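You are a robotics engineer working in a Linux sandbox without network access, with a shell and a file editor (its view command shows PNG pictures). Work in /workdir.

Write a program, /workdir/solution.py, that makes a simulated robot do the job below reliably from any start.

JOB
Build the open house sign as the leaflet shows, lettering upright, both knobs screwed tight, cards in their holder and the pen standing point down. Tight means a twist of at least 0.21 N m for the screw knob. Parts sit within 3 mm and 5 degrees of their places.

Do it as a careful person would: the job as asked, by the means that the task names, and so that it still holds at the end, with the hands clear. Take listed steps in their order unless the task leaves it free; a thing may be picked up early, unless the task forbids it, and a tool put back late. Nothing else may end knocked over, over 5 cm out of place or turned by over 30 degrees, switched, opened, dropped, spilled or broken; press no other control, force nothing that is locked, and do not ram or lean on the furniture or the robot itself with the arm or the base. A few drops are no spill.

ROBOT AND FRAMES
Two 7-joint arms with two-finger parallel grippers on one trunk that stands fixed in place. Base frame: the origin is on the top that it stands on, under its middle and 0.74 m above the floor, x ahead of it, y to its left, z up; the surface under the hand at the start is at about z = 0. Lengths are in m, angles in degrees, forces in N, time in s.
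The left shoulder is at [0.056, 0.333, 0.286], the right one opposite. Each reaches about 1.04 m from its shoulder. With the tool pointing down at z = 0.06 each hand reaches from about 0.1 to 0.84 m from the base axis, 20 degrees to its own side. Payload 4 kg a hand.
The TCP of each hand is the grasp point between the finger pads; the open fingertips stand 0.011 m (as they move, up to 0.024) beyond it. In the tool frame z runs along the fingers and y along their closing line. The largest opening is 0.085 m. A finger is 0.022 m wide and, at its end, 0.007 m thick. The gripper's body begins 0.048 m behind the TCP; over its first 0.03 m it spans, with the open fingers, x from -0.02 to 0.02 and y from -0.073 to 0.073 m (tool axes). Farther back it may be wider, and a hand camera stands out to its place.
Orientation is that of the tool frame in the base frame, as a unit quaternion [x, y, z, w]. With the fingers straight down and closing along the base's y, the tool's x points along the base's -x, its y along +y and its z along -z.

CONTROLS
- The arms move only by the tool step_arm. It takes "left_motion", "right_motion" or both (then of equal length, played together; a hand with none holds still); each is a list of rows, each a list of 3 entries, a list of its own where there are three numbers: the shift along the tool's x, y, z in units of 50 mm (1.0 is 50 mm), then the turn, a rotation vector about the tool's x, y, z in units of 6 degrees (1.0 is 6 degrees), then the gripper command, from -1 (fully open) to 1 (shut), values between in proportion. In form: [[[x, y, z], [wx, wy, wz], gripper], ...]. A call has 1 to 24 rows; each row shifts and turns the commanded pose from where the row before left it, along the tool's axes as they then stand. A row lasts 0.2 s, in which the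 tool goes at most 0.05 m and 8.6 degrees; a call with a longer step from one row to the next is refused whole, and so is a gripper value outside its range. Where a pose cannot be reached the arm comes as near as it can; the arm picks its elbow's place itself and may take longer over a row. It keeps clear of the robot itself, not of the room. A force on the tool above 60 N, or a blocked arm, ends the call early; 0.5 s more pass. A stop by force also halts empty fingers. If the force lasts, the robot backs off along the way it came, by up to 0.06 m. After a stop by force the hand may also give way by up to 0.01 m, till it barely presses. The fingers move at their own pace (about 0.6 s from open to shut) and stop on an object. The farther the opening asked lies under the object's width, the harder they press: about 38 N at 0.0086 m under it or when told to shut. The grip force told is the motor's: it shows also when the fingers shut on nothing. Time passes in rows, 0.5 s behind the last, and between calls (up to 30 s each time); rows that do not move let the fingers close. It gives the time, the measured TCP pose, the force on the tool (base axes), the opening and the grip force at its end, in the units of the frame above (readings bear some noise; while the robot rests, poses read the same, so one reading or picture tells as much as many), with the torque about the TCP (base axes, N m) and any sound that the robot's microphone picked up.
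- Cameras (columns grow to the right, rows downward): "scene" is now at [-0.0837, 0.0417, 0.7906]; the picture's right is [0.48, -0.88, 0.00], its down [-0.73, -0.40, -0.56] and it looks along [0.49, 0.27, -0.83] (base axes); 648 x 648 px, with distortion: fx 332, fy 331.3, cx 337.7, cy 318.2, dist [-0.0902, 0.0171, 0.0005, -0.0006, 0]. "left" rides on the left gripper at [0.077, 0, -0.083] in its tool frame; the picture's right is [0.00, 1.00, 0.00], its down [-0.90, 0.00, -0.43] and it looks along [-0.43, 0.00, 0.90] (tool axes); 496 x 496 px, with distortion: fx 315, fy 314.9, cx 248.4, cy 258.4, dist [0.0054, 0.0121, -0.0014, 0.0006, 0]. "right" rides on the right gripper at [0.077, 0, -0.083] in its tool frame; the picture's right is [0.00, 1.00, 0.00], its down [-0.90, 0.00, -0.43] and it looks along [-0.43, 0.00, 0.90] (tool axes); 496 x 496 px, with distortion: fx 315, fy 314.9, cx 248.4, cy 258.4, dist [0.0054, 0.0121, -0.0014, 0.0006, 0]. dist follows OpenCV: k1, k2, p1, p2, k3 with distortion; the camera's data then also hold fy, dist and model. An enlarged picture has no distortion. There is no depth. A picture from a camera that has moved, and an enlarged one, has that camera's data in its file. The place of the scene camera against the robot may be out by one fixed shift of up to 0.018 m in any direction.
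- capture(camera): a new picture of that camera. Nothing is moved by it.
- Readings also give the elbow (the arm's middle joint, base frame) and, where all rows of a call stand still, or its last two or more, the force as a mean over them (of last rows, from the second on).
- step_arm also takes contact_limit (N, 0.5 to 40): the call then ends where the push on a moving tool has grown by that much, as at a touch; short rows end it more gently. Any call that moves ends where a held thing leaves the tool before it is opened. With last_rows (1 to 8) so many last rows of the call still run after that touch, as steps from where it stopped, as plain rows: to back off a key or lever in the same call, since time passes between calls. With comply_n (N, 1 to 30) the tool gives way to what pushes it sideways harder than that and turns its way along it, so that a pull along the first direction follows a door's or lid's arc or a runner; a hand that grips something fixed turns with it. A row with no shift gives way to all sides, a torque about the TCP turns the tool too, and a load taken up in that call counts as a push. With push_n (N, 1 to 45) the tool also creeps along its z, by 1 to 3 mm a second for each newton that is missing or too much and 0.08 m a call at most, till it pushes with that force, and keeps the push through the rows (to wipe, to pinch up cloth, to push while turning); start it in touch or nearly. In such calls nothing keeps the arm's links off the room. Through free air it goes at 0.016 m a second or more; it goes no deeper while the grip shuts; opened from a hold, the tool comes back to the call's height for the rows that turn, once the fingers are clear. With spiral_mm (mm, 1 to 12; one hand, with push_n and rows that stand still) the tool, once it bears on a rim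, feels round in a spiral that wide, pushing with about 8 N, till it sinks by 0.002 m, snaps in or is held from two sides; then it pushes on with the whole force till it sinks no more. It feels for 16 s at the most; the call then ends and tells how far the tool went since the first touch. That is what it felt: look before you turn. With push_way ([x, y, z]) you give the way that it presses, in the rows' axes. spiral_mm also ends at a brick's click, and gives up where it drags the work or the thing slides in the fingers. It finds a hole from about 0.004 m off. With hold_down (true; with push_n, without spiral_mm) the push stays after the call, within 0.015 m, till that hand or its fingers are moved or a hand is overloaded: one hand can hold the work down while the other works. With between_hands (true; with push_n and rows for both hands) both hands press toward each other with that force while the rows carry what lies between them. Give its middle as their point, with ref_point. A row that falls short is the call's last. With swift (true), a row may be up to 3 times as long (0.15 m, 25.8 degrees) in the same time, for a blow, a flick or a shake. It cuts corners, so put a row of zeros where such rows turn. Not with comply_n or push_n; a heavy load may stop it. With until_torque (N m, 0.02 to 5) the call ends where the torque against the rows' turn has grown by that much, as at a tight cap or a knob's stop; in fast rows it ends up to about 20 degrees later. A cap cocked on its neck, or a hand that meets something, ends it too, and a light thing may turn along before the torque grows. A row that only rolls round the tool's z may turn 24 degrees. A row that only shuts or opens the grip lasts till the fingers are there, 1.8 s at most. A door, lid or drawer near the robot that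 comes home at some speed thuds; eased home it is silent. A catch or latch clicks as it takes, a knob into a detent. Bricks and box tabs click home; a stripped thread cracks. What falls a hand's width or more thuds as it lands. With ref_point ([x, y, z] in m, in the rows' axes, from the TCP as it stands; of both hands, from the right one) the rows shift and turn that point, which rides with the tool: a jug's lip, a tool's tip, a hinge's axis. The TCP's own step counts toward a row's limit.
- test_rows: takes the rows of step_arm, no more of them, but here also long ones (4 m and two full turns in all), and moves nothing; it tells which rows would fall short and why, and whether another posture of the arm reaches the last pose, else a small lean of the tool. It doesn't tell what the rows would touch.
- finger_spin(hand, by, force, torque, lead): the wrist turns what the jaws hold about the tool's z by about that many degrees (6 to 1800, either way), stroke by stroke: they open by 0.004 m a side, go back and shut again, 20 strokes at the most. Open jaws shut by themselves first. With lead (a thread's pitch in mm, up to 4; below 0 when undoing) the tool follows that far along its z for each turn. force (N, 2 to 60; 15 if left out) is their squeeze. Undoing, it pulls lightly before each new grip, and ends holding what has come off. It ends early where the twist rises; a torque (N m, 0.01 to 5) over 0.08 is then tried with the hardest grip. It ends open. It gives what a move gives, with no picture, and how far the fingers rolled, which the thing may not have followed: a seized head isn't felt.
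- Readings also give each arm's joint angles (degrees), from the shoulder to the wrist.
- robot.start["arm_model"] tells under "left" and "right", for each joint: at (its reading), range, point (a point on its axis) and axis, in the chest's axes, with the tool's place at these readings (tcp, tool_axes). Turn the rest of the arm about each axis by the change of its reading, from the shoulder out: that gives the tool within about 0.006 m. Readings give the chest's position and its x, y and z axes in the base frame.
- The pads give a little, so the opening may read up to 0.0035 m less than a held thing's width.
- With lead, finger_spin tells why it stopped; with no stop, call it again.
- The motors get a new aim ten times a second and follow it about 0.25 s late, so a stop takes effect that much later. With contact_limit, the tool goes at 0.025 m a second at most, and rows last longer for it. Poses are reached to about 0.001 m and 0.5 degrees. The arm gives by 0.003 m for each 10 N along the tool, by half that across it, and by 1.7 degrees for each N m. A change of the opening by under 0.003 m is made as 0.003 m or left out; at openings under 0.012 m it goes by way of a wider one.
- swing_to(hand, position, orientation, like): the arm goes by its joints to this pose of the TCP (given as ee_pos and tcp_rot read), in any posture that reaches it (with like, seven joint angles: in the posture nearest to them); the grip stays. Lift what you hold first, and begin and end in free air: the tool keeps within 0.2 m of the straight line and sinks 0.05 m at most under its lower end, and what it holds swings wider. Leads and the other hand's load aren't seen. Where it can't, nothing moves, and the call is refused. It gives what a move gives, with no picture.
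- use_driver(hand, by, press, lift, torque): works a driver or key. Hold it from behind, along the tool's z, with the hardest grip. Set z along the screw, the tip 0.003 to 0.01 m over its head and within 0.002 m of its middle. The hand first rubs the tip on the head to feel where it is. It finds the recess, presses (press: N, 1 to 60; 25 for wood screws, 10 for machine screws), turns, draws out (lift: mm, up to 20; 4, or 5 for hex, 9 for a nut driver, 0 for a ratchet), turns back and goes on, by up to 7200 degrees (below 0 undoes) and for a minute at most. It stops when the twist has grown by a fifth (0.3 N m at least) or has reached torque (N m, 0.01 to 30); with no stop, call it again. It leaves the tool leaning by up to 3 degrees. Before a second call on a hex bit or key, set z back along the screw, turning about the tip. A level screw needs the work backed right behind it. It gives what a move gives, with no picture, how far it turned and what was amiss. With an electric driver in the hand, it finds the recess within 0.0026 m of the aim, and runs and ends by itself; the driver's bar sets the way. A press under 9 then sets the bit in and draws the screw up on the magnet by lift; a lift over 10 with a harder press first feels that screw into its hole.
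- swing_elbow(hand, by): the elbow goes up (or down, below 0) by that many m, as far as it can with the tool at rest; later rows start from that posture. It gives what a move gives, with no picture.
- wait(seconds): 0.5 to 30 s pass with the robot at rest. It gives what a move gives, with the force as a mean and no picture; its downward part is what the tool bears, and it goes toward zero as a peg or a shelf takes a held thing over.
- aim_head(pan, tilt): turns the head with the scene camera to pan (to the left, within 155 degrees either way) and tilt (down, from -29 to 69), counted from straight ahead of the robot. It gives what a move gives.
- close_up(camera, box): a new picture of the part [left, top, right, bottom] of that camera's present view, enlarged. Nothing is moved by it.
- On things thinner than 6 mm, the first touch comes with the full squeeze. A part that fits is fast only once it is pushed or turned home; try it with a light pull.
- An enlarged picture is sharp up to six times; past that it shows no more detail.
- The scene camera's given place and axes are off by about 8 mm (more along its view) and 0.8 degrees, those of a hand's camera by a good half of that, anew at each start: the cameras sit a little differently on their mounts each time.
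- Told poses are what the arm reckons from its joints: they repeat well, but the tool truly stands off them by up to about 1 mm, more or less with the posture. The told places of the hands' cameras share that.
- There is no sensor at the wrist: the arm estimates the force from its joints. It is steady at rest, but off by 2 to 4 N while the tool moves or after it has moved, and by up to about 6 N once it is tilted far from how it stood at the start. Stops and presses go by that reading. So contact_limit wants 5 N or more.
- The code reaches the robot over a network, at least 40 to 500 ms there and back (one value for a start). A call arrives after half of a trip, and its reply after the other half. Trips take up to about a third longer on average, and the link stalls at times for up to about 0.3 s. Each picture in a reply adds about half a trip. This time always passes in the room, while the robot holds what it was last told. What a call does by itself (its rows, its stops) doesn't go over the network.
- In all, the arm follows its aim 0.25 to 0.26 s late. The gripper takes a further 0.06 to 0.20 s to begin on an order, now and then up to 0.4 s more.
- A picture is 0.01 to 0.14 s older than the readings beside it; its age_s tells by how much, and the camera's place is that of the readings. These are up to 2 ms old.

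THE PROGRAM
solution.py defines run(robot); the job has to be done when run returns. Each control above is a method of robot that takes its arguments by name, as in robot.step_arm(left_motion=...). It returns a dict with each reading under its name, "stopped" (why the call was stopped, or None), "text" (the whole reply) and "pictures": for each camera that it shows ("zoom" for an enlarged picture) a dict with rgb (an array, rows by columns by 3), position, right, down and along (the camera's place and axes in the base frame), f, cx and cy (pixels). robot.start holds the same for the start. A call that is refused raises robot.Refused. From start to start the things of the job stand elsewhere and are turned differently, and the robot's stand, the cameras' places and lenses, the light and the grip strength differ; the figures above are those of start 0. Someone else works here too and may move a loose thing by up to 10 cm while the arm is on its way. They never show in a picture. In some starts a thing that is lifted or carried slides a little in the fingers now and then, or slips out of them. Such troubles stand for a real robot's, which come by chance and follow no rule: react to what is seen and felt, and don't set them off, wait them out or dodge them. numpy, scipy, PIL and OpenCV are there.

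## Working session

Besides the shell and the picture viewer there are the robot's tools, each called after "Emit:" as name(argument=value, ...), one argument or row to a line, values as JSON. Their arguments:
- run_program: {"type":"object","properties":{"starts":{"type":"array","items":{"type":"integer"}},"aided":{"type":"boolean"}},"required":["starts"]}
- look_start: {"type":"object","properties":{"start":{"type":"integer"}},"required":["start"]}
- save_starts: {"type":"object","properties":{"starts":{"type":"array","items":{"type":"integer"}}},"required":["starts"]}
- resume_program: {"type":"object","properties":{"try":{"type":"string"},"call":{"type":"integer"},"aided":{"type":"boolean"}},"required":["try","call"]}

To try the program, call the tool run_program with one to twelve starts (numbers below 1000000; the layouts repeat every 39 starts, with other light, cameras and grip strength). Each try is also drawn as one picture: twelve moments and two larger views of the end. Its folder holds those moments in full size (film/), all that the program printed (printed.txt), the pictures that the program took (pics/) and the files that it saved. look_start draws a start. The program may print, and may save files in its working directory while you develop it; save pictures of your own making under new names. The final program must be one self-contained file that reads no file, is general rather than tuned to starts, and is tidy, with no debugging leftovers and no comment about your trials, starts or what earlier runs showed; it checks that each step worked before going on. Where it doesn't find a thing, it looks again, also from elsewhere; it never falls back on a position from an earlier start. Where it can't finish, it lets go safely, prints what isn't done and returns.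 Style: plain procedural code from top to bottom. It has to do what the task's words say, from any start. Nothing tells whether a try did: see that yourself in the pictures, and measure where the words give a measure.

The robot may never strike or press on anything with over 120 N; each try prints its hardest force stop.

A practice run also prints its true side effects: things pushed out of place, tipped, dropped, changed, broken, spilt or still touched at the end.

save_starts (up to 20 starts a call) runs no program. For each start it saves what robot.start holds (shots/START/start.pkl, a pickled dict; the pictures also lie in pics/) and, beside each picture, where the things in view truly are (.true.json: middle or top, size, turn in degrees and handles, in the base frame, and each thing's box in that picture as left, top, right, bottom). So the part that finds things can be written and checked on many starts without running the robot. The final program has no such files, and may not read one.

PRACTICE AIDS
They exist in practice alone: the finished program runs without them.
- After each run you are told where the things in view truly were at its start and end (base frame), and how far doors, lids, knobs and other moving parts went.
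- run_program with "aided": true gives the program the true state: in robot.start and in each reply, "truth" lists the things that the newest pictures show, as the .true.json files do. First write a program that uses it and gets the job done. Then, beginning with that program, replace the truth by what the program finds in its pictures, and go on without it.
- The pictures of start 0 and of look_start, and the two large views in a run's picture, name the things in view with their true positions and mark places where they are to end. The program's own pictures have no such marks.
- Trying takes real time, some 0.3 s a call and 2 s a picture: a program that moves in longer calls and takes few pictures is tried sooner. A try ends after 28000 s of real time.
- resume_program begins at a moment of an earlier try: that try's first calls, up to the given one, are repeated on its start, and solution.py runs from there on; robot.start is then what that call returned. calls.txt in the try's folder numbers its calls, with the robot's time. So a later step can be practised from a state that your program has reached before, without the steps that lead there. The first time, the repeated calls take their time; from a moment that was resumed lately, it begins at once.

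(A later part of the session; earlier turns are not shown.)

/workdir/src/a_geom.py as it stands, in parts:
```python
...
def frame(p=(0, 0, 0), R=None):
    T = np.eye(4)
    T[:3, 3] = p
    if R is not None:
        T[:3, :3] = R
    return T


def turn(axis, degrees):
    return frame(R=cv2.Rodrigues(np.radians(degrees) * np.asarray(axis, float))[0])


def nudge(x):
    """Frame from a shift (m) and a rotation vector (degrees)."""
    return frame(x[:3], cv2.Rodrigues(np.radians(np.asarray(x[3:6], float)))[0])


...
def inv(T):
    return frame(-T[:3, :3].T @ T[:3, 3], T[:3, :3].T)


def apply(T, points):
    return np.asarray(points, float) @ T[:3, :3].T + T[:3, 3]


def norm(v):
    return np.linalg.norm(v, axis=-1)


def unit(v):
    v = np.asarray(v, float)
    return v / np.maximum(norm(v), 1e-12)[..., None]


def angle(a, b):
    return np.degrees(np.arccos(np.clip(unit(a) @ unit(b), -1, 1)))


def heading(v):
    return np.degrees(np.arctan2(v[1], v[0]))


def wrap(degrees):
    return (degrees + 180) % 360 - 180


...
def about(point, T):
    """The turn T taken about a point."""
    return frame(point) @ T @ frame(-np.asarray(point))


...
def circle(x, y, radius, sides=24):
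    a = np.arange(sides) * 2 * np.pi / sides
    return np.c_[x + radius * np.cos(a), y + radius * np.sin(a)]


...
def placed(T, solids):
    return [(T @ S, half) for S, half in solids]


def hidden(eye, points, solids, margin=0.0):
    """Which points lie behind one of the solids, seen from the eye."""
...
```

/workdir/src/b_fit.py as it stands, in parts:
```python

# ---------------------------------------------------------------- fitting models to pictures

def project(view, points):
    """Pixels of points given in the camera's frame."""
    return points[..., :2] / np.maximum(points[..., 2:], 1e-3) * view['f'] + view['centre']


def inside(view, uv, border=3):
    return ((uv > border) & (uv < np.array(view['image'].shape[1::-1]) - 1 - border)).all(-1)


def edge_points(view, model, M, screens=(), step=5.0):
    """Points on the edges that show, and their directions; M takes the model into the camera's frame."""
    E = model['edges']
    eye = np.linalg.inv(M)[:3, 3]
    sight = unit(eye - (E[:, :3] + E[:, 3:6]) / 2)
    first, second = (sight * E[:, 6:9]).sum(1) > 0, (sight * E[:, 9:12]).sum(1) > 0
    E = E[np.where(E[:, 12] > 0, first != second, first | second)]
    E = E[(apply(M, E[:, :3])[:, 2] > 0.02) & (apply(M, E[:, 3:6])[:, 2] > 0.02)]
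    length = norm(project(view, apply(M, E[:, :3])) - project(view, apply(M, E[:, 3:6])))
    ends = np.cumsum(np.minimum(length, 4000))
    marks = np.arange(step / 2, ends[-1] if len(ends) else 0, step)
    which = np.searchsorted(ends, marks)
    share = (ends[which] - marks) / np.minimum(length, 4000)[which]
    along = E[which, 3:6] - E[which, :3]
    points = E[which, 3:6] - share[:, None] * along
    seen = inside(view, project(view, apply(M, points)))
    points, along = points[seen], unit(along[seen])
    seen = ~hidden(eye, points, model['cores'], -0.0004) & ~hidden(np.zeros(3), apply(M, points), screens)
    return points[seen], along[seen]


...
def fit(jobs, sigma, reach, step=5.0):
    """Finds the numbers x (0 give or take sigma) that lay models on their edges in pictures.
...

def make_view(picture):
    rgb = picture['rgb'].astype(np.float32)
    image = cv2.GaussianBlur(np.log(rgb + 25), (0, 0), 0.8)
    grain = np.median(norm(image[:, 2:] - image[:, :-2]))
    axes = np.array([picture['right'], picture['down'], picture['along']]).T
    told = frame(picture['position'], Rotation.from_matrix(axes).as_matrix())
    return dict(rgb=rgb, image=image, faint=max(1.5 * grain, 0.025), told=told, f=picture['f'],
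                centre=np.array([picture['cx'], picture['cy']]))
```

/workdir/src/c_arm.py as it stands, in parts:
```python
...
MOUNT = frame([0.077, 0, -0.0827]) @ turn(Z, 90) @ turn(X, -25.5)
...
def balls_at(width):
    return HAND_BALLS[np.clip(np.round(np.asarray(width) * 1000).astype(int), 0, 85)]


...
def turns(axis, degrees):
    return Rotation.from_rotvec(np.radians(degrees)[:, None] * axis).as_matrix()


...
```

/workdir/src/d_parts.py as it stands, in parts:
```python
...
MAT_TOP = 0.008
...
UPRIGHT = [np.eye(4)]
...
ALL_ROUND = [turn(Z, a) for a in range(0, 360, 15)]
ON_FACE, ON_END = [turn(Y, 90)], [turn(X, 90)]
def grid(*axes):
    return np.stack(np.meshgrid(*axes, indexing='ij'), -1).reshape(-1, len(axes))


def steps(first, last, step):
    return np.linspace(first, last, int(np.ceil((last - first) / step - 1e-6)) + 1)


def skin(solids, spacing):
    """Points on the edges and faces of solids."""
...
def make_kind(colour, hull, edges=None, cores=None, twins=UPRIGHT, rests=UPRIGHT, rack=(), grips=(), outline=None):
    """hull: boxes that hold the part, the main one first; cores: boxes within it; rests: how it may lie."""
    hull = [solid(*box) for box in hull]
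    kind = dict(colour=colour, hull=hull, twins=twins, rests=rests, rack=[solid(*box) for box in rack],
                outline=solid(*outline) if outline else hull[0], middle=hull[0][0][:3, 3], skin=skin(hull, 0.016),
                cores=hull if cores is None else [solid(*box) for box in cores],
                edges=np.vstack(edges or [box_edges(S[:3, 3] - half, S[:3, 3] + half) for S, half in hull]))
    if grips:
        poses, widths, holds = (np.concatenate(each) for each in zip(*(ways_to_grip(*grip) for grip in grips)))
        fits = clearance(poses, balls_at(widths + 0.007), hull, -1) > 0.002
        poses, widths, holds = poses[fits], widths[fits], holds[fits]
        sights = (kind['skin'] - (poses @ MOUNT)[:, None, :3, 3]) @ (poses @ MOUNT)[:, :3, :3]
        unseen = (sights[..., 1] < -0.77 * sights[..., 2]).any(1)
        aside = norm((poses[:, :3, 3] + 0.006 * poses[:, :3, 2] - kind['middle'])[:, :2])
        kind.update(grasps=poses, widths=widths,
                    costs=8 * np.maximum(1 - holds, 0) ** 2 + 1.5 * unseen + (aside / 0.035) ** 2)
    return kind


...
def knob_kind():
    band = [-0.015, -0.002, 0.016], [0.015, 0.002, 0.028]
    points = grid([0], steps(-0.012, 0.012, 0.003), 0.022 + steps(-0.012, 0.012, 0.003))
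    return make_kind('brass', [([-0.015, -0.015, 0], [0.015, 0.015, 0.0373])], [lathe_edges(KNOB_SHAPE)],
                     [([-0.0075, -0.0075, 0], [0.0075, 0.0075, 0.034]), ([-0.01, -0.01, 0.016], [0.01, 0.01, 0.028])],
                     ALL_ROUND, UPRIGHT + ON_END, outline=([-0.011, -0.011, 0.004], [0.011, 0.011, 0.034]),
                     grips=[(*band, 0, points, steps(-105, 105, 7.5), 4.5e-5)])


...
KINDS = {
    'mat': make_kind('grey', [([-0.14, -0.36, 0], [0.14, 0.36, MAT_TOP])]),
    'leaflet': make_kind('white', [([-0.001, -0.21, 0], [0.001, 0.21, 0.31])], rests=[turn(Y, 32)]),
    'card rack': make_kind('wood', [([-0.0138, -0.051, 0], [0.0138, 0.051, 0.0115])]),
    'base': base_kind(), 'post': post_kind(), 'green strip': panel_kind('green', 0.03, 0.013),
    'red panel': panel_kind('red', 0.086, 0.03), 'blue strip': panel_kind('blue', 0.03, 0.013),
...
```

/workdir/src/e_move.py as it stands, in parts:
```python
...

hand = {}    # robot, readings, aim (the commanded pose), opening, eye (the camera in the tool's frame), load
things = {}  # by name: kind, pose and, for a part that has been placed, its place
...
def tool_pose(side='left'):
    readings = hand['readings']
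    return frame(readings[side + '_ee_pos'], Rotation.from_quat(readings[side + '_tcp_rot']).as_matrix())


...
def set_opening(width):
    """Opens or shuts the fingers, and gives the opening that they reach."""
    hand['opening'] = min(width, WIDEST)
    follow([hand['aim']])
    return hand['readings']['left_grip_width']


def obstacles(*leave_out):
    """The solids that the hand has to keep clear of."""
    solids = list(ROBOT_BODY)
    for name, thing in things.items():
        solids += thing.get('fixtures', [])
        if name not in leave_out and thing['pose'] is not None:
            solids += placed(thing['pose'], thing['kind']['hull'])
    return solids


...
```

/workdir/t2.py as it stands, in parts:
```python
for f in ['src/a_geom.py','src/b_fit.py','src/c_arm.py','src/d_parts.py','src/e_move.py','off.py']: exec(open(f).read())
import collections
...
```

```bash
cd /workdir && python - <<'E'
s=open('src/b_fit.py').read()
i=s.index("def make_view"); s=s[:i].rstrip()+"\n"
s=s.replace("""def inside(view, uv, border=3):
    return ((uv > border) & (uv < np.array(view['image'].shape[1::-1]) - 1 - border)).all(-1)
""","""def pick(image, uv):
    \"\"\"The nearest pixels; the rim's for points outside the picture.\"\"\"
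    at = np.clip(uv + 0.5, 0, np.array(image.shape[1::-1]) - 1).astype(np.int32)
    return image[at[..., 1], at[..., 0]]
""").replace("seen = inside(view, project(view, apply(M, points)))","seen = pick(view['open'], project(view, apply(M, points))) > 0")
s=s.replace("hidden(np.zeros(3), apply(M, points), screens)","hidden(np.zeros(3), apply(M, points), screens, -0.0004)")
open('src/b_fit.py','w').write(s)
E
cat > src/f_see.py <<'E'

# ---------------------------------------------------------------- pictures

# Colours as log red/green, log blue/green and log brightness, less the mat's; and how much they vary.
COLOURS = {
    'grey': ([0, 0, -0.03], [0.04, 0.045, 0.17]),
    'wood': ([0.18, -0.27, 0.4], [0.05, 0.08, 0.4]),
    'walnut': ([0.18, -0.07, 0.05], [0.07, 0.06, 0.3]),
    'white': ([0, -0.02, 0.75], [0.05, 0.06, 0.33]),
    'black': ([0.02, 0, -0.8], [0.06, 0.06, 0.33]),
    'brass': ([0.27, -1.05, 0], [0.15, 0.3, 0.7]),
    'green': ([-0.42, -0.33, -0.1], [0.17, 0.12, 0.4]),
    'red': ([0.8, 0, 0], [0.27, 0.12, 0.4]),
    'blue': ([-0.22, 0.38, 0], [0.12, 0.16, 0.4]),
    'teal': ([-0.8, 0.02, -0.1], [0.3, 0.08, 0.4]),
}


def fill_hull(image, uv, value):
    corners = np.round(np.clip(uv, -20000, 20000)).astype(np.int32)
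    cv2.fillConvexPoly(image, cv2.convexHull(corners), value)


def make_view(picture, width):
    """A hand picture made ready for use; 'open' marks where the fingers are not in the way."""
    rgb = picture['rgb'].astype(np.float32)
    image = cv2.GaussianBlur(np.sqrt(rgb + 10) / 5, (0, 0), 0.8)
    logs = np.log(cv2.GaussianBlur(rgb, (0, 0), 0.8) + 8)
    axes = Rotation.from_matrix(np.array([picture['right'], picture['down'], picture['along']]).T).as_matrix()
    view = dict(image=image, faint=max(1.5 * np.median(norm(image[:, 2:] - image[:, :-2])), 0.025),
                tint=np.dstack([logs[..., 0] - logs[..., 1], logs[..., 2] - logs[..., 1], logs.mean(2)]),
                tool=frame(picture['position'], axes) @ inv(MOUNT), f=picture['f'],
                centre=np.array([picture['cx'], picture['cy']]), open=np.zeros(rgb.shape[:2], np.uint8))
    view['open'][3:-3, 3:-3] = 1
    balls = balls_at(width)
    for side in (-1, 1):
        finger = balls[(side * balls[:, 1] >= 0) & (balls[:, 2] > -0.085)]
        rims = finger[:, None, :3] + (finger[:, None, 3:] + hand['blur']) * unit(grid(*[[-1, 0, 1]] * 3))
        points = apply(inv(hand['eye']), rims.reshape(-1, 3))
        fill_hull(view['open'], project(view, points[points[:, 2] > 0.015]), 0)
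    return view


def look(points=None, margin=0.012):
    """A picture from the left hand at rest, enlarged to the given points (base frame)."""
    lens = hand['robot'].start['pictures']['left']
    size = full = len(lens['rgb'])
    corner = np.zeros(2)
    if points is not None:
        seen = apply(inv(tool_pose() @ hand['eye']), points)
        uv = project(dict(f=lens['f'], centre=np.array([lens['cx'], lens['cy']])), seen)
        rim = margin * lens['f'] / np.maximum(seen[:, 2:], 0.03)
        lo, hi = np.clip((uv - rim).min(0), 0, full), np.clip((uv + rim).max(0), 0, full)
        size = int(np.clip((hi - lo).max(), full / 6 + 1, full))
        corner = np.clip((lo + hi - size) / 2, 0, full - size)
    left, top = (int(c) for c in corner)
    picture = hand['robot'].close_up(camera='left', box=[left, top, left + size, top + size])['pictures']['zoom']
    return make_view(picture, hand['readings']['left_grip_width'])


def into_camera(view):
    return inv(view['tool'] @ hand['eye'])


def likeness(view, colour):
    """For each pixel, how surely it has the colour. Until the mat's tint is known: how much greyer it is than most."""
    if hand['tint'] is None:
        warmth = view['tint'][..., 0] - view['tint'][..., 1]
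        return np.clip((np.percentile(warmth[view['open'] > 0], 75) - warmth) / 0.3, 0, 1)
    if 'fits' not in view:
        view['fits'] = {name: (1 + (((view['tint'] - hand['tint'] - np.float32(mean)) / np.float32(spread)) ** 2).sum(2) / 6) ** -4
                        for name, (mean, spread) in COLOURS.items()}
    return view['fits'][colour] / (sum(view['fits'].values()) + 0.002)


def screens(view, name):
    """What may hide a thing, as solids in the camera's frame."""
    solids = []
    for other, thing in things.items():
        solids += thing.get('fixtures', [])
        if other != name and thing['pose'] is not None and other != 'mat':
            solids += placed(thing['pose'], thing['kind']['cores'])
    return placed(into_camera(view), solids)


def unclaimed(view, name):
    """Marks the pixels that show neither the fingers nor another known thing."""
    free = view['open'].copy()
    for other, thing in things.items():
        if other not in (name, 'mat', 'base', 'card rack') and thing['pose'] is not None:
            points = apply(into_camera(view) @ thing['pose'], thing['kind']['skin'])
            if (points[:, 2] > 0.02).sum() > 2:
                fill_hull(free, project(view, points[points[:, 2] > 0.02]), 0)
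    return free.astype(np.float32)


# ---------------------------------------------------------------- finding things

def floor_at(spots):
    """The height of the table, the mat or the base at spots (x, y)."""
    z = np.zeros(len(spots))
    for name in ('mat', 'base'):
        if name in things and things[name]['pose'] is not None:
            S, half = placed(things[name]['pose'], things[name]['kind']['hull'])[0]
            over = (np.abs((spots - S[:2, 3]) @ S[:2, :2]) < half[:2]).all(1)
            z[over] = S[2, 3] + half[2]
    return z


def resting(kind, rest, spots, yaws):
    """Poses of a part that rests so with its middle over the spots, turned by the yaws."""
    poses = np.tile(np.eye(4), (len(spots), 1, 1))
    poses[:, :3, :3] = turns(Z, yaws) @ rest[:3, :3]
    poses[:, :2, 3] = spots - (poses[:, :3, :3] @ kind['middle'])[:, :2]
    poses[:, 2, 3] = floor_at(spots) - apply(rest, kind['feet'])[:, 2].min()
    return poses


def outline_scores(kind, poses, maps, depth):
    """How well the part's colour lies inside its outline and not outside, for each pose."""
    S, half = kind['outline']
    boxes = poses @ S
    total, weight = np.zeros(len(poses)), np.zeros(len(poses))
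    for view, colour, free in maps:
        M = (into_camera(view) @ boxes).astype(np.float32)
        sight = -np.einsum('nji,nj->ni', M[:, :3, :3], M[:, :3, 3])
        points, lengths = [], []
        for axis, extent in zip(np.eye(3), half):
            across = np.cross(unit(sight), axis)
            along = np.linspace(-0.8, 0.8, 2 + int(7 * extent / half.max()))
            for side in (-1, 1):
                rim = np.sign(side * across) * half + along[:, None, None] * extent * axis
                points.append([rim + inward * side * depth * unit(across) for inward in (-1, 1)])
                lengths.append(np.tile(norm(across) * extent / len(along), (len(along), 1)))
        points, lengths = np.concatenate(points, 1).astype(np.float32), np.concatenate(lengths)
        uv = project(view, np.einsum('nij,sknj->skni', M[:, :3, :3], points, optimize=True) + M[:, :3, 3])
        counts = pick(free, uv).prod(0) * lengths / lengths.sum(0)
        within, without = pick(colour, uv)
        total += (counts * (within - without)).sum(0)
        weight += counts.sum(0)
    return total / (weight + 0.25)


def search(name, views, rests, near, radius, count=3):
    """The likeliest poses of a thing within a radius of a spot, going by its colour and outline."""
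    kind = things[name]['kind']
    half = np.sort(kind['outline'][1])
    step = np.clip(half[1] / 5, 0.003, 0.02)
    maps = [(view, cv2.GaussianBlur(likeness(view, kind['colour']), (0, 0), 0.7), unclaimed(view, name))
            for view in views]
    spots = grid(*(steps(c - radius, c + radius, step) for c in near[:2]))
    yaw_step = min(np.degrees(1.5 * step / half[2]), 15)
    found = []
    for rest in rests:
        middles = resting(kind, rest, spots[:1], np.zeros(1))[0] @ np.r_[kind['middle'], 1]
        middles = np.c_[spots, middles[2] - floor_at(spots[:1]) + floor_at(spots)]
        hints = []
        for view, colour, free in maps:
            seen = apply(into_camera(view), middles)
            soft = cv2.GaussianBlur(colour * free, (0, 0), max(0.6 * half[1] * view['f'] / np.median(seen[:, 2]), 1))
            hints.append(pick(soft * free, project(view, seen)))
        hints = np.sum(hints, 0)
        spins = kind['twins'] is ALL_ROUND and rest[2, 2] > 0.99
        yaws = np.arange(0, 1 if spins else 360 if rest[2, 2] < 0.99 else 180, yaw_step)
        best = np.argsort(-hints)[:min(30000 // len(yaws), 3000, np.count_nonzero(hints > 0.12))]
        trials = np.c_[np.repeat(spots[best], len(yaws), 0), np.tile(yaws, len(best))]
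        if not len(trials):
            continue
        scores = outline_scores(kind, resting(kind, rest, trials[:, :2], trials[:, 2]), maps, step)
        for _ in range(count):
            top = trials[np.argmax(scores)]
            scores[(norm(trials[:, :2] - top[:2]) < max(half[1], 0.012)) & (abs(wrap(trials[:, 2] - top[2])) < 30)] = -1
            finer = top + grid(*[np.linspace(-1, 1, 7)] * 3) * [step, step, yaw_step]
            poses = resting(kind, rest, finer[:, :2], finer[:, 2])
            close = outline_scores(kind, poses, maps, 0.75 * step)
            found.append((close.max(), poses[np.argmax(close)]))
    return sorted(found, key=lambda each: -each[0])


def fit_pose(name, pose, views, sigma, reach):
    """Lays a thing on its edges, from a guess that is good to sigma (shift and turn in the base's axes)."""
    kind = things[name]['kind']
    middle = apply(pose, kind['middle'])
    jobs = [(view, kind, lambda x, C=into_camera(view): C @ about(middle, nudge(x)) @ pose, screens(view, name))
            for view in views]
    x, shares, _ = fit(jobs, sigma, reach)
    return about(middle, nudge(x)) @ pose, shares
E
python - <<'E'
s=open('/workdir/src/d_parts.py').read()
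s=s.replace("skin=skin(hull, 0.016),\n","skin=skin(hull, 0.016),\n")
s=s.replace("    if grips:\n","    kind['feet'] = kind['edges'][:, :3]\n    if grips:\n")
s=s.replace("ALL_ROUND, UPRIGHT + ON_END, outline=([-0.011","ALL_ROUND, [turn(X, a) for a in (0, 90, 125, 154, 180)],\n                     outline=([-0.011")
s=s.replace("steps(-105, 105, 7.5), 4.5e-5","steps(-180, 0, 7.5), 4.5e-5")
open('/workdir/src/d_parts.py','w').write(s)
E
cat > off.py <<'E'
# offline helpers: exec(open('off.py').read())
import glob
for f in sorted(glob.glob('/workdir/src/[a-z]_*.py')): exec(compile(open(f).read(),f,'exec'))
import pickle,json,sys,time
from PIL import Image
np.set_printoptions(precision=3,suppress=True,linewidth=200)
hand.update(eye=MOUNT,blur=0.004,tint=None,load=None)
def loadpic(path):
    p=json.load(open(path[:-4]+'.json')); p['rgb']=np.array(Image.open(path).convert('RGB')); return p
def rgb_of(view): return (view['image']*5)**2-10
def overlay(view,items,scale=1,step=4):
    rgb=rgb_of(view)
    im=np.clip(rgb*(220/np.percentile(rgb,99))*(0.6+0.4*view['open'][...,None]),0,255).astype(np.uint8)
    im=cv2.resize(im,None,fx=scale,fy=scale,interpolation=cv2.INTER_CUBIC)
    for model,M,screens in items:
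        pts,al=edge_points(view,model,M,screens,step)
        for u,v in (project(view,apply(M,pts))+0.5)*scale-0.5: cv2.circle(im,(int(u*16),int(v*16)),10,(0,255,255),-1,cv2.LINE_AA,4)
    return im
def show_all(view,scale=1,step=4):
    return overlay(view,[(t['kind'],into_camera(view)@t['pose'],screens(view,n)) for n,t in things.items() if t['pose'] is not None],scale,step)
def tile(ims,cols,out,size=None):
    if size: ims=[cv2.resize(m,(size,size),interpolation=cv2.INTER_AREA) for m in ims]
    h,w=ims[0].shape[:2]; W=np.zeros((h*((len(ims)+cols-1)//cols),w*cols,3),np.uint8)
    for i,m in enumerate(ims): W[h*(i//cols):h*(i//cols+1),w*(i%cols):w*(i%cols+1)]=m
    Image.fromarray(W).save(out)
def brief(name,pose):
    k=things[name]['kind']; m=apply(pose,k['middle'])
    return '(%.4f %.4f %.4f yaw %.1f tilt %.1f)'%(*m,heading(pose[:3,1]),angle(pose[:3,2],Z))
E
cat > t3.py <<'E'
exec(open('off.py').read())
ims=[]
for run_ in sys.argv[1:]:
    L=pickle.load(open(f'runs/{run_}/log.pkl','rb')); things.clear(); hand['tint']=None
    V=[make_view(l['pic'],l['width']) for l in L]
    for name in ['mat','leaflet','base','rail','post 1','post 2','red panel','green strip','blue strip','card rack','pen','knob 1','knob 2','holder','cards']:
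        k=KINDS[name.rstrip(' 12')]; things[name]=dict(kind=k,pose=None); t=time.time()
        F=search(name,V,k['rests'],(0.33,0.36),0.5)
        t1=time.time()-t
        pose,sh=fit_pose(name,F[0][1],V,[.005,.005,.005,3,3,3] if name not in('mat','base') else [.01,.01,0,0,0,3],0.006)
        print(name,'%.1fs %.1fs'%(t1,time.time()-t),[round(f[0],2) for f in F[:5]],brief(name,F[0][1]),brief(name,pose),np.array(sh))
        things[name]['pose']=pose
        if name=='mat':
            P=apply(pose,grid(steps(-.13,.13,.01),steps(-.35,.35,.01),[MAT_TOP])); a=[]
            for v in V:
                uv=project(v,apply(into_camera(v),P)); a.append(pick(v['tint'],uv[pick(v['open'],uv)>0]))
            hand['tint']=np.median(np.vstack(a),0); print(hand['tint'])
    ims+=[show_all(v) for v in V]
tile(ims,3,'a.png')
E
python t3.py 008_start39 008_start40
```

```text
mat 1.2s 1.2s [np.float64(0.58), np.float64(0.58), np.float64(0.41)] (0.3100 0.3867 0.0040 yaw 88.4 tilt 0.0) (0.3079 0.3876 0.0040 yaw 89.5 tilt 0.0) [0.258 0.782 0.806]
[ 0.11  -0.088  4.469]
leaflet 1.5s 1.5s [np.float64(0.64), np.float64(0.42), np.float64(0.31)] (0.5700 0.4333 0.1320 yaw 87.4 tilt 32.0) (0.5696 0.4330 0.1332 yaw 87.6 tilt 30.0) [0.671 0.718 0.   ]
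base 0.8s 0.8s [np.float64(0.55), np.float64(0.53), np.float64(0.34)] (0.2456 0.3925 0.0210 yaw 90.0 tilt 0.0) (0.2466 0.3901 0.0210 yaw 89.8 tilt 0.0) [0.528 0.77  0.826]
rail 0.9s 0.9s [np.float64(0.45), np.float64(0.44), np.float64(0.44)] (0.3819 0.3830 0.0130 yaw 90.0 tilt 0.0) (0.3813 0.3858 0.0114 yaw 89.5 tilt 0.4) [0.848 0.881 0.268]
post 1 2.8s 2.8s [np.float64(0.42), np.float64(0.42), np.float64(0.42), np.float64(0.17), np.float64(0.16)] (0.4098 0.6913 0.0965 yaw -87.6 tilt 0.0) (0.4097 0.6905 0.0969 yaw -87.5 tilt 0.7) [0.754 0.776 0.   ]
post 2 2.8s 2.8s [np.float64(0.39), np.float64(0.39), np.float64(0.39), np.float64(0.17), np.float64(0.17)] (0.4088 0.5995 0.0965 yaw 100.5 tilt 0.0) (0.4085 0.5996 0.0964 yaw 98.3 tilt 0.3) [0.652 0.711 0.   ]
red panel 1.8s 1.8s [np.float64(0.73), np.float64(0.73), np.float64(0.62), np.float64(0.27), np.float64(0.27)] (0.3428 0.6520 0.0510 yaw 90.0 tilt 0.0) (0.3433 0.6516 0.0471 yaw 89.8 tilt 1.0) [0.662 0.73  0.   ]
green strip 2.1s 2.1s [np.float64(0.58), np.float64(0.57), np.float64(0.53), np.float64(0.22), np.float64(0.22)] (0.2751 0.6474 0.0230 yaw 89.1 tilt 0.0) (0.2758 0.6475 0.0232 yaw 89.5 tilt 0.4) [0.899 0.779 0.   ]
blue strip 2.0s 2.0s [np.float64(0.36), np.float64(0.36), np.float64(0.34), np.float64(0.12), np.float64(0.11)] (0.2052 0.6474 0.0230 yaw -89.8 tilt 0.0) (0.2074 0.6473 0.0230 yaw -90.2 tilt 2.0) [0.866 0.    0.   ]
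card rack 1.0s 1.0s [np.float64(0.27), np.float64(0.25), np.float64(0.24)] (0.4617 0.2941 0.0057 yaw 93.4 tilt 0.0) (0.4610 0.2928 0.0076 yaw 90.0 tilt 0.4) [0.343 0.712 0.462]
pen 1.2s 1.2s [np.float64(0.38), np.float64(0.26), np.float64(0.23), np.float64(0.15), np.float64(0.14)] (0.3759 0.1534 0.0720 yaw 85.1 tilt 0.0) (0.3756 0.1529 0.0741 yaw 85.1 tilt 0.2) [0.    0.937 0.832]
knob 1 7.3s 7.3s [np.float64(0.59), np.float64(0.58), np.float64(0.58), np.float64(0.58), np.float64(0.55)] (0.3829 0.2053 0.0257 yaw -135.0 tilt 125.0) (0.3810 0.2044 0.0259 yaw -135.0 tilt 125.0) [0.    0.638 0.478]
knob 2 6.7s 6.7s [np.float64(0.55), np.float64(0.54), np.float64(0.54), np.float64(0.52), np.float64(0.48)] (0.2911 0.2492 0.0257 yaw -10.0 tilt 125.0) (0.2928 0.2490 0.0248 yaw -10.0 tilt 124.9) [0.    0.757 0.555]
holder 3.0s 3.0s [np.float64(0.36), np.float64(0.31), np.float64(0.3), np.float64(0.29), np.float64(0.28)] (0.1514 0.1185 0.0140 yaw 151.9 tilt 0.0) (0.1505 0.1187 0.0140 yaw 153.7 tilt 0.4) [0.    0.    0.743]
cards 3.7s 3.8s [np.float64(0.53), np.float64(0.5), np.float64(0.35), np.float64(0.29), np.float64(0.29)] (0.3799 0.0580 0.0335 yaw 129.4 tilt 0.0) (0.3780 0.0589 0.0357 yaw 129.7 tilt 0.2) [0.    0.855 0.909]
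mat 1.0s 1.1s [np.float64(0.6), np.float64(0.59), np.float64(0.39)] (0.3500 0.4400 0.0040 yaw 90.0 tilt 0.0) (0.3501 0.4354 0.0040 yaw 90.3 tilt 0.0) [0.236 0.5   0.871]
[ 0.124 -0.099  4.15 ]
leaflet 1.5s 1.5s [np.float64(0.64), np.float64(0.36), np.float64(0.3)] (0.6367 0.4267 0.1320 yaw 90.0 tilt 32.0) (0.6374 0.4254 0.1357 yaw 88.8 tilt 31.5) [0.801 0.748 0.952]
base 0.8s 0.9s [np.float64(0.57), np.float64(0.56), np.float64(0.33)] (0.2975 0.4401 0.0210 yaw 90.0 tilt 0.0) (0.2975 0.4410 0.0210 yaw 90.2 tilt 0.0) [0.232 0.549 0.205]
rail 0.9s 0.9s [np.float64(0.47), np.float64(0.46), np.float64(0.42)] (0.4368 0.4408 0.0130 yaw 90.0 tilt 0.0) (0.4352 0.4447 0.0229 yaw 90.3 tilt 1.1) [0.853 0.875 0.124]
post 1 2.7s 2.7s [np.float64(0.51), np.float64(0.48), np.float64(0.48), np.float64(0.22), np.float64(0.21)] (0.4597 0.6544 0.0965 yaw 92.3 tilt 0.0) (0.4596 0.6551 0.0987 yaw 92.0 tilt 0.9) [0.806 0.7   0.   ]
post 2 2.8s 2.8s [np.float64(0.47), np.float64(0.46), np.float64(0.46), np.float64(0.22), np.float64(0.21)] (0.4597 0.7442 0.0965 yaw 93.5 tilt 0.0) (0.4594 0.7445 0.0968 yaw 92.6 tilt 0.2) [0.688 0.773 0.   ]
red panel 1.9s 1.9s [np.float64(0.69), np.float64(0.69), np.float64(0.56), np.float64(0.24), np.float64(0.24)] (0.3941 0.7005 0.0510 yaw -92.5 tilt 0.0) (0.3936 0.6988 0.0528 yaw -93.2 tilt 1.4) [0.617 0.648 0.   ]
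green strip 1.9s 1.9s [np.float64(0.58), np.float64(0.57), np.float64(0.57), np.float64(0.27), np.float64(0.25)] (0.3280 0.7133 0.0230 yaw 90.0 tilt 0.0) (0.3290 0.7130 0.0235 yaw 90.1 tilt 1.0) [0.666 0.859 0.   ]
blue strip 1.9s 1.9s [np.float64(0.53), np.float64(0.48), np.float64(0.42), np.float64(0.31), np.float64(0.3)] (0.2651 0.7103 0.0230 yaw 90.0 tilt 0.0) (0.2652 0.7106 0.0248 yaw 90.1 tilt 1.1) [0.857 0.933 0.   ]
card rack 1.0s 1.0s [np.float64(0.19), np.float64(0.18), np.float64(0.17)] (0.2053 0.4558 0.0057 yaw -89.7 tilt 0.0) (0.2078 0.4549 0.0029 yaw -90.0 tilt 1.9) [0.532 0.321 0.303]
pen 1.0s 1.0s [np.float64(0.39), np.float64(0.21), np.float64(0.16), np.float64(0.15), np.float64(0.13)] (0.4288 0.2103 0.0720 yaw 91.6 tilt 0.0) (0.4303 0.2126 0.0716 yaw 91.6 tilt 0.1) [0.    0.608 0.776]
knob 1 6.5s 6.5s [np.float64(0.49), np.float64(0.49), np.float64(0.48), np.float64(0.47), np.float64(0.46)] (0.5376 0.2492 0.0190 yaw 110.0 tilt 154.0) (0.5369 0.2493 0.0185 yaw 110.0 tilt 154.1) [0.    0.709 0.   ]
knob 2 6.3s 6.3s [np.float64(0.34), np.float64(0.34), np.float64(0.33), np.float64(0.32), np.float64(0.31)] (0.1623 0.3281 0.0177 yaw 120.0 tilt 125.0) (0.1599 0.3278 0.0189 yaw 120.1 tilt 124.9) [0.    0.667 0.343]
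holder 2.8s 2.9s [np.float64(0.28), np.float64(0.22), np.float64(0.22), np.float64(0.21), np.float64(0.21)] (0.2053 0.1744 0.0140 yaw 163.9 tilt 0.0) (0.2042 0.1736 0.0139 yaw 163.0 tilt 0.8) [0.    0.    0.524]
cards 3.7s 3.7s [np.float64(0.42), np.float64(0.42), np.float64(0.4), np.float64(0.4), np.float64(0.38)] (0.6980 0.2373 0.0070 yaw -0.8 tilt 90.0) (0.6982 0.2371 0.0070 yaw -0.4 tilt 90.1) [0.    0.    0.392]
```

View /workdir/a.png

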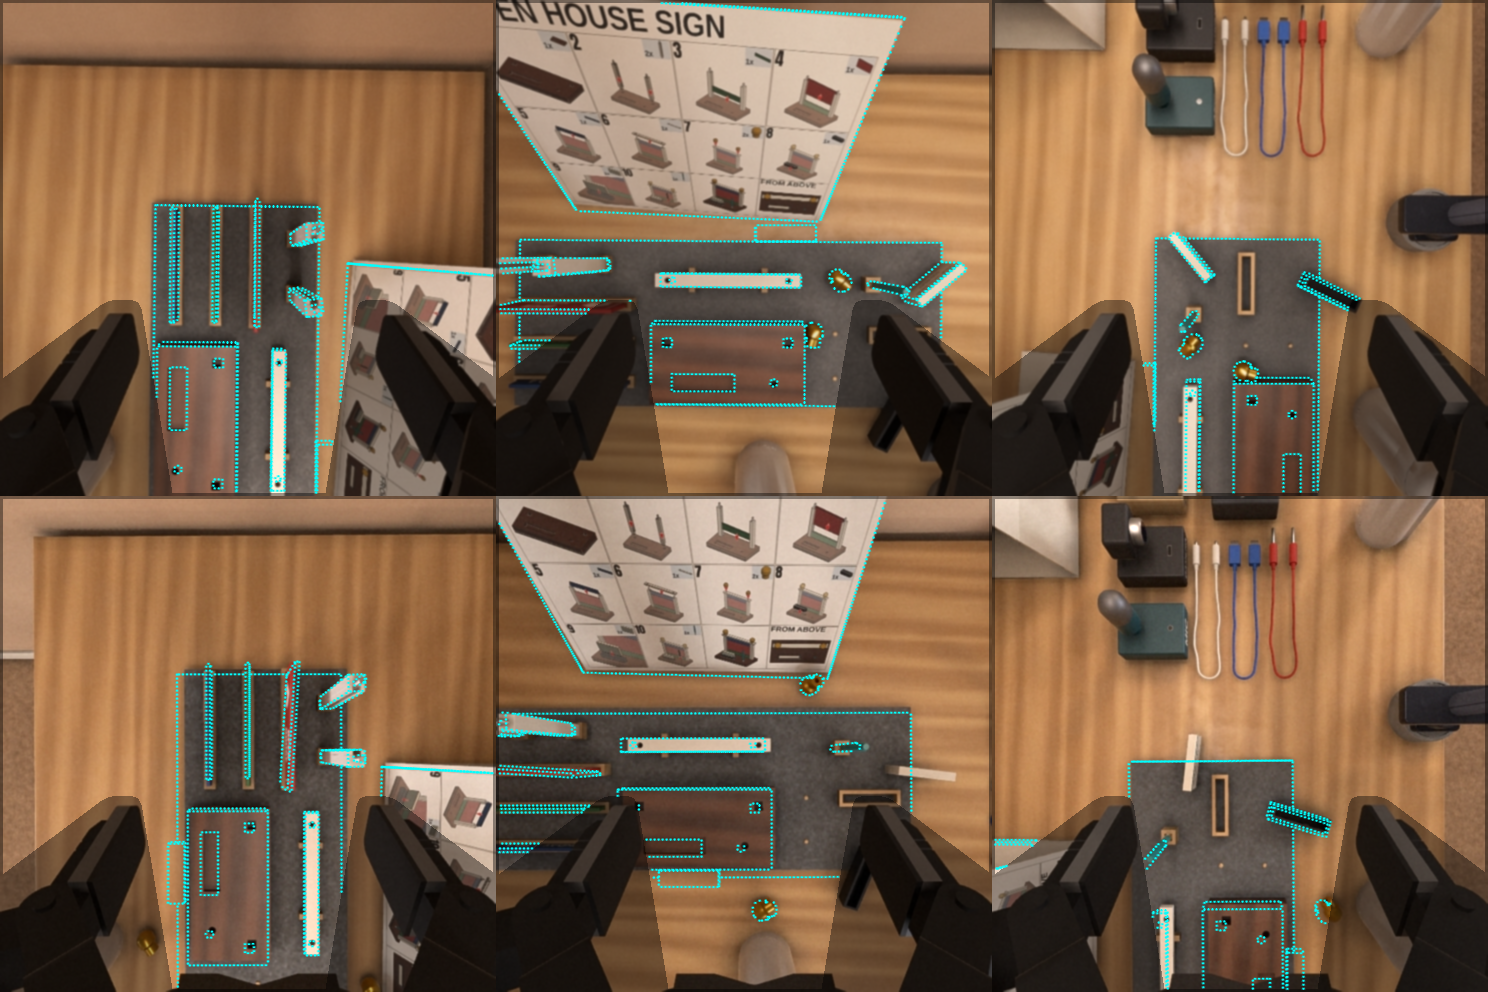

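```bash
cd /workdir && python - <<'E'
from PIL import Image
import glob
a=Image.open('runs/008_start39/pics/010_zoom.png').crop((0,240,160,400)).resize((480,480),Image.BICUBIC)
b=Image.open('runs/008_start39/pics/006_zoom.png').crop((150,180,330,360)).resize((480,480),Image.BICUBIC)
c=Image.open('shots/7/pics/000_left.png').resize((480,480))
W=Image.new('RGB',(1440,480)); [W.paste(m,(480*i,0)) for i,m in enumerate((a,b,c))]; W.save('a.png')
E
```

```text
(no output)
```

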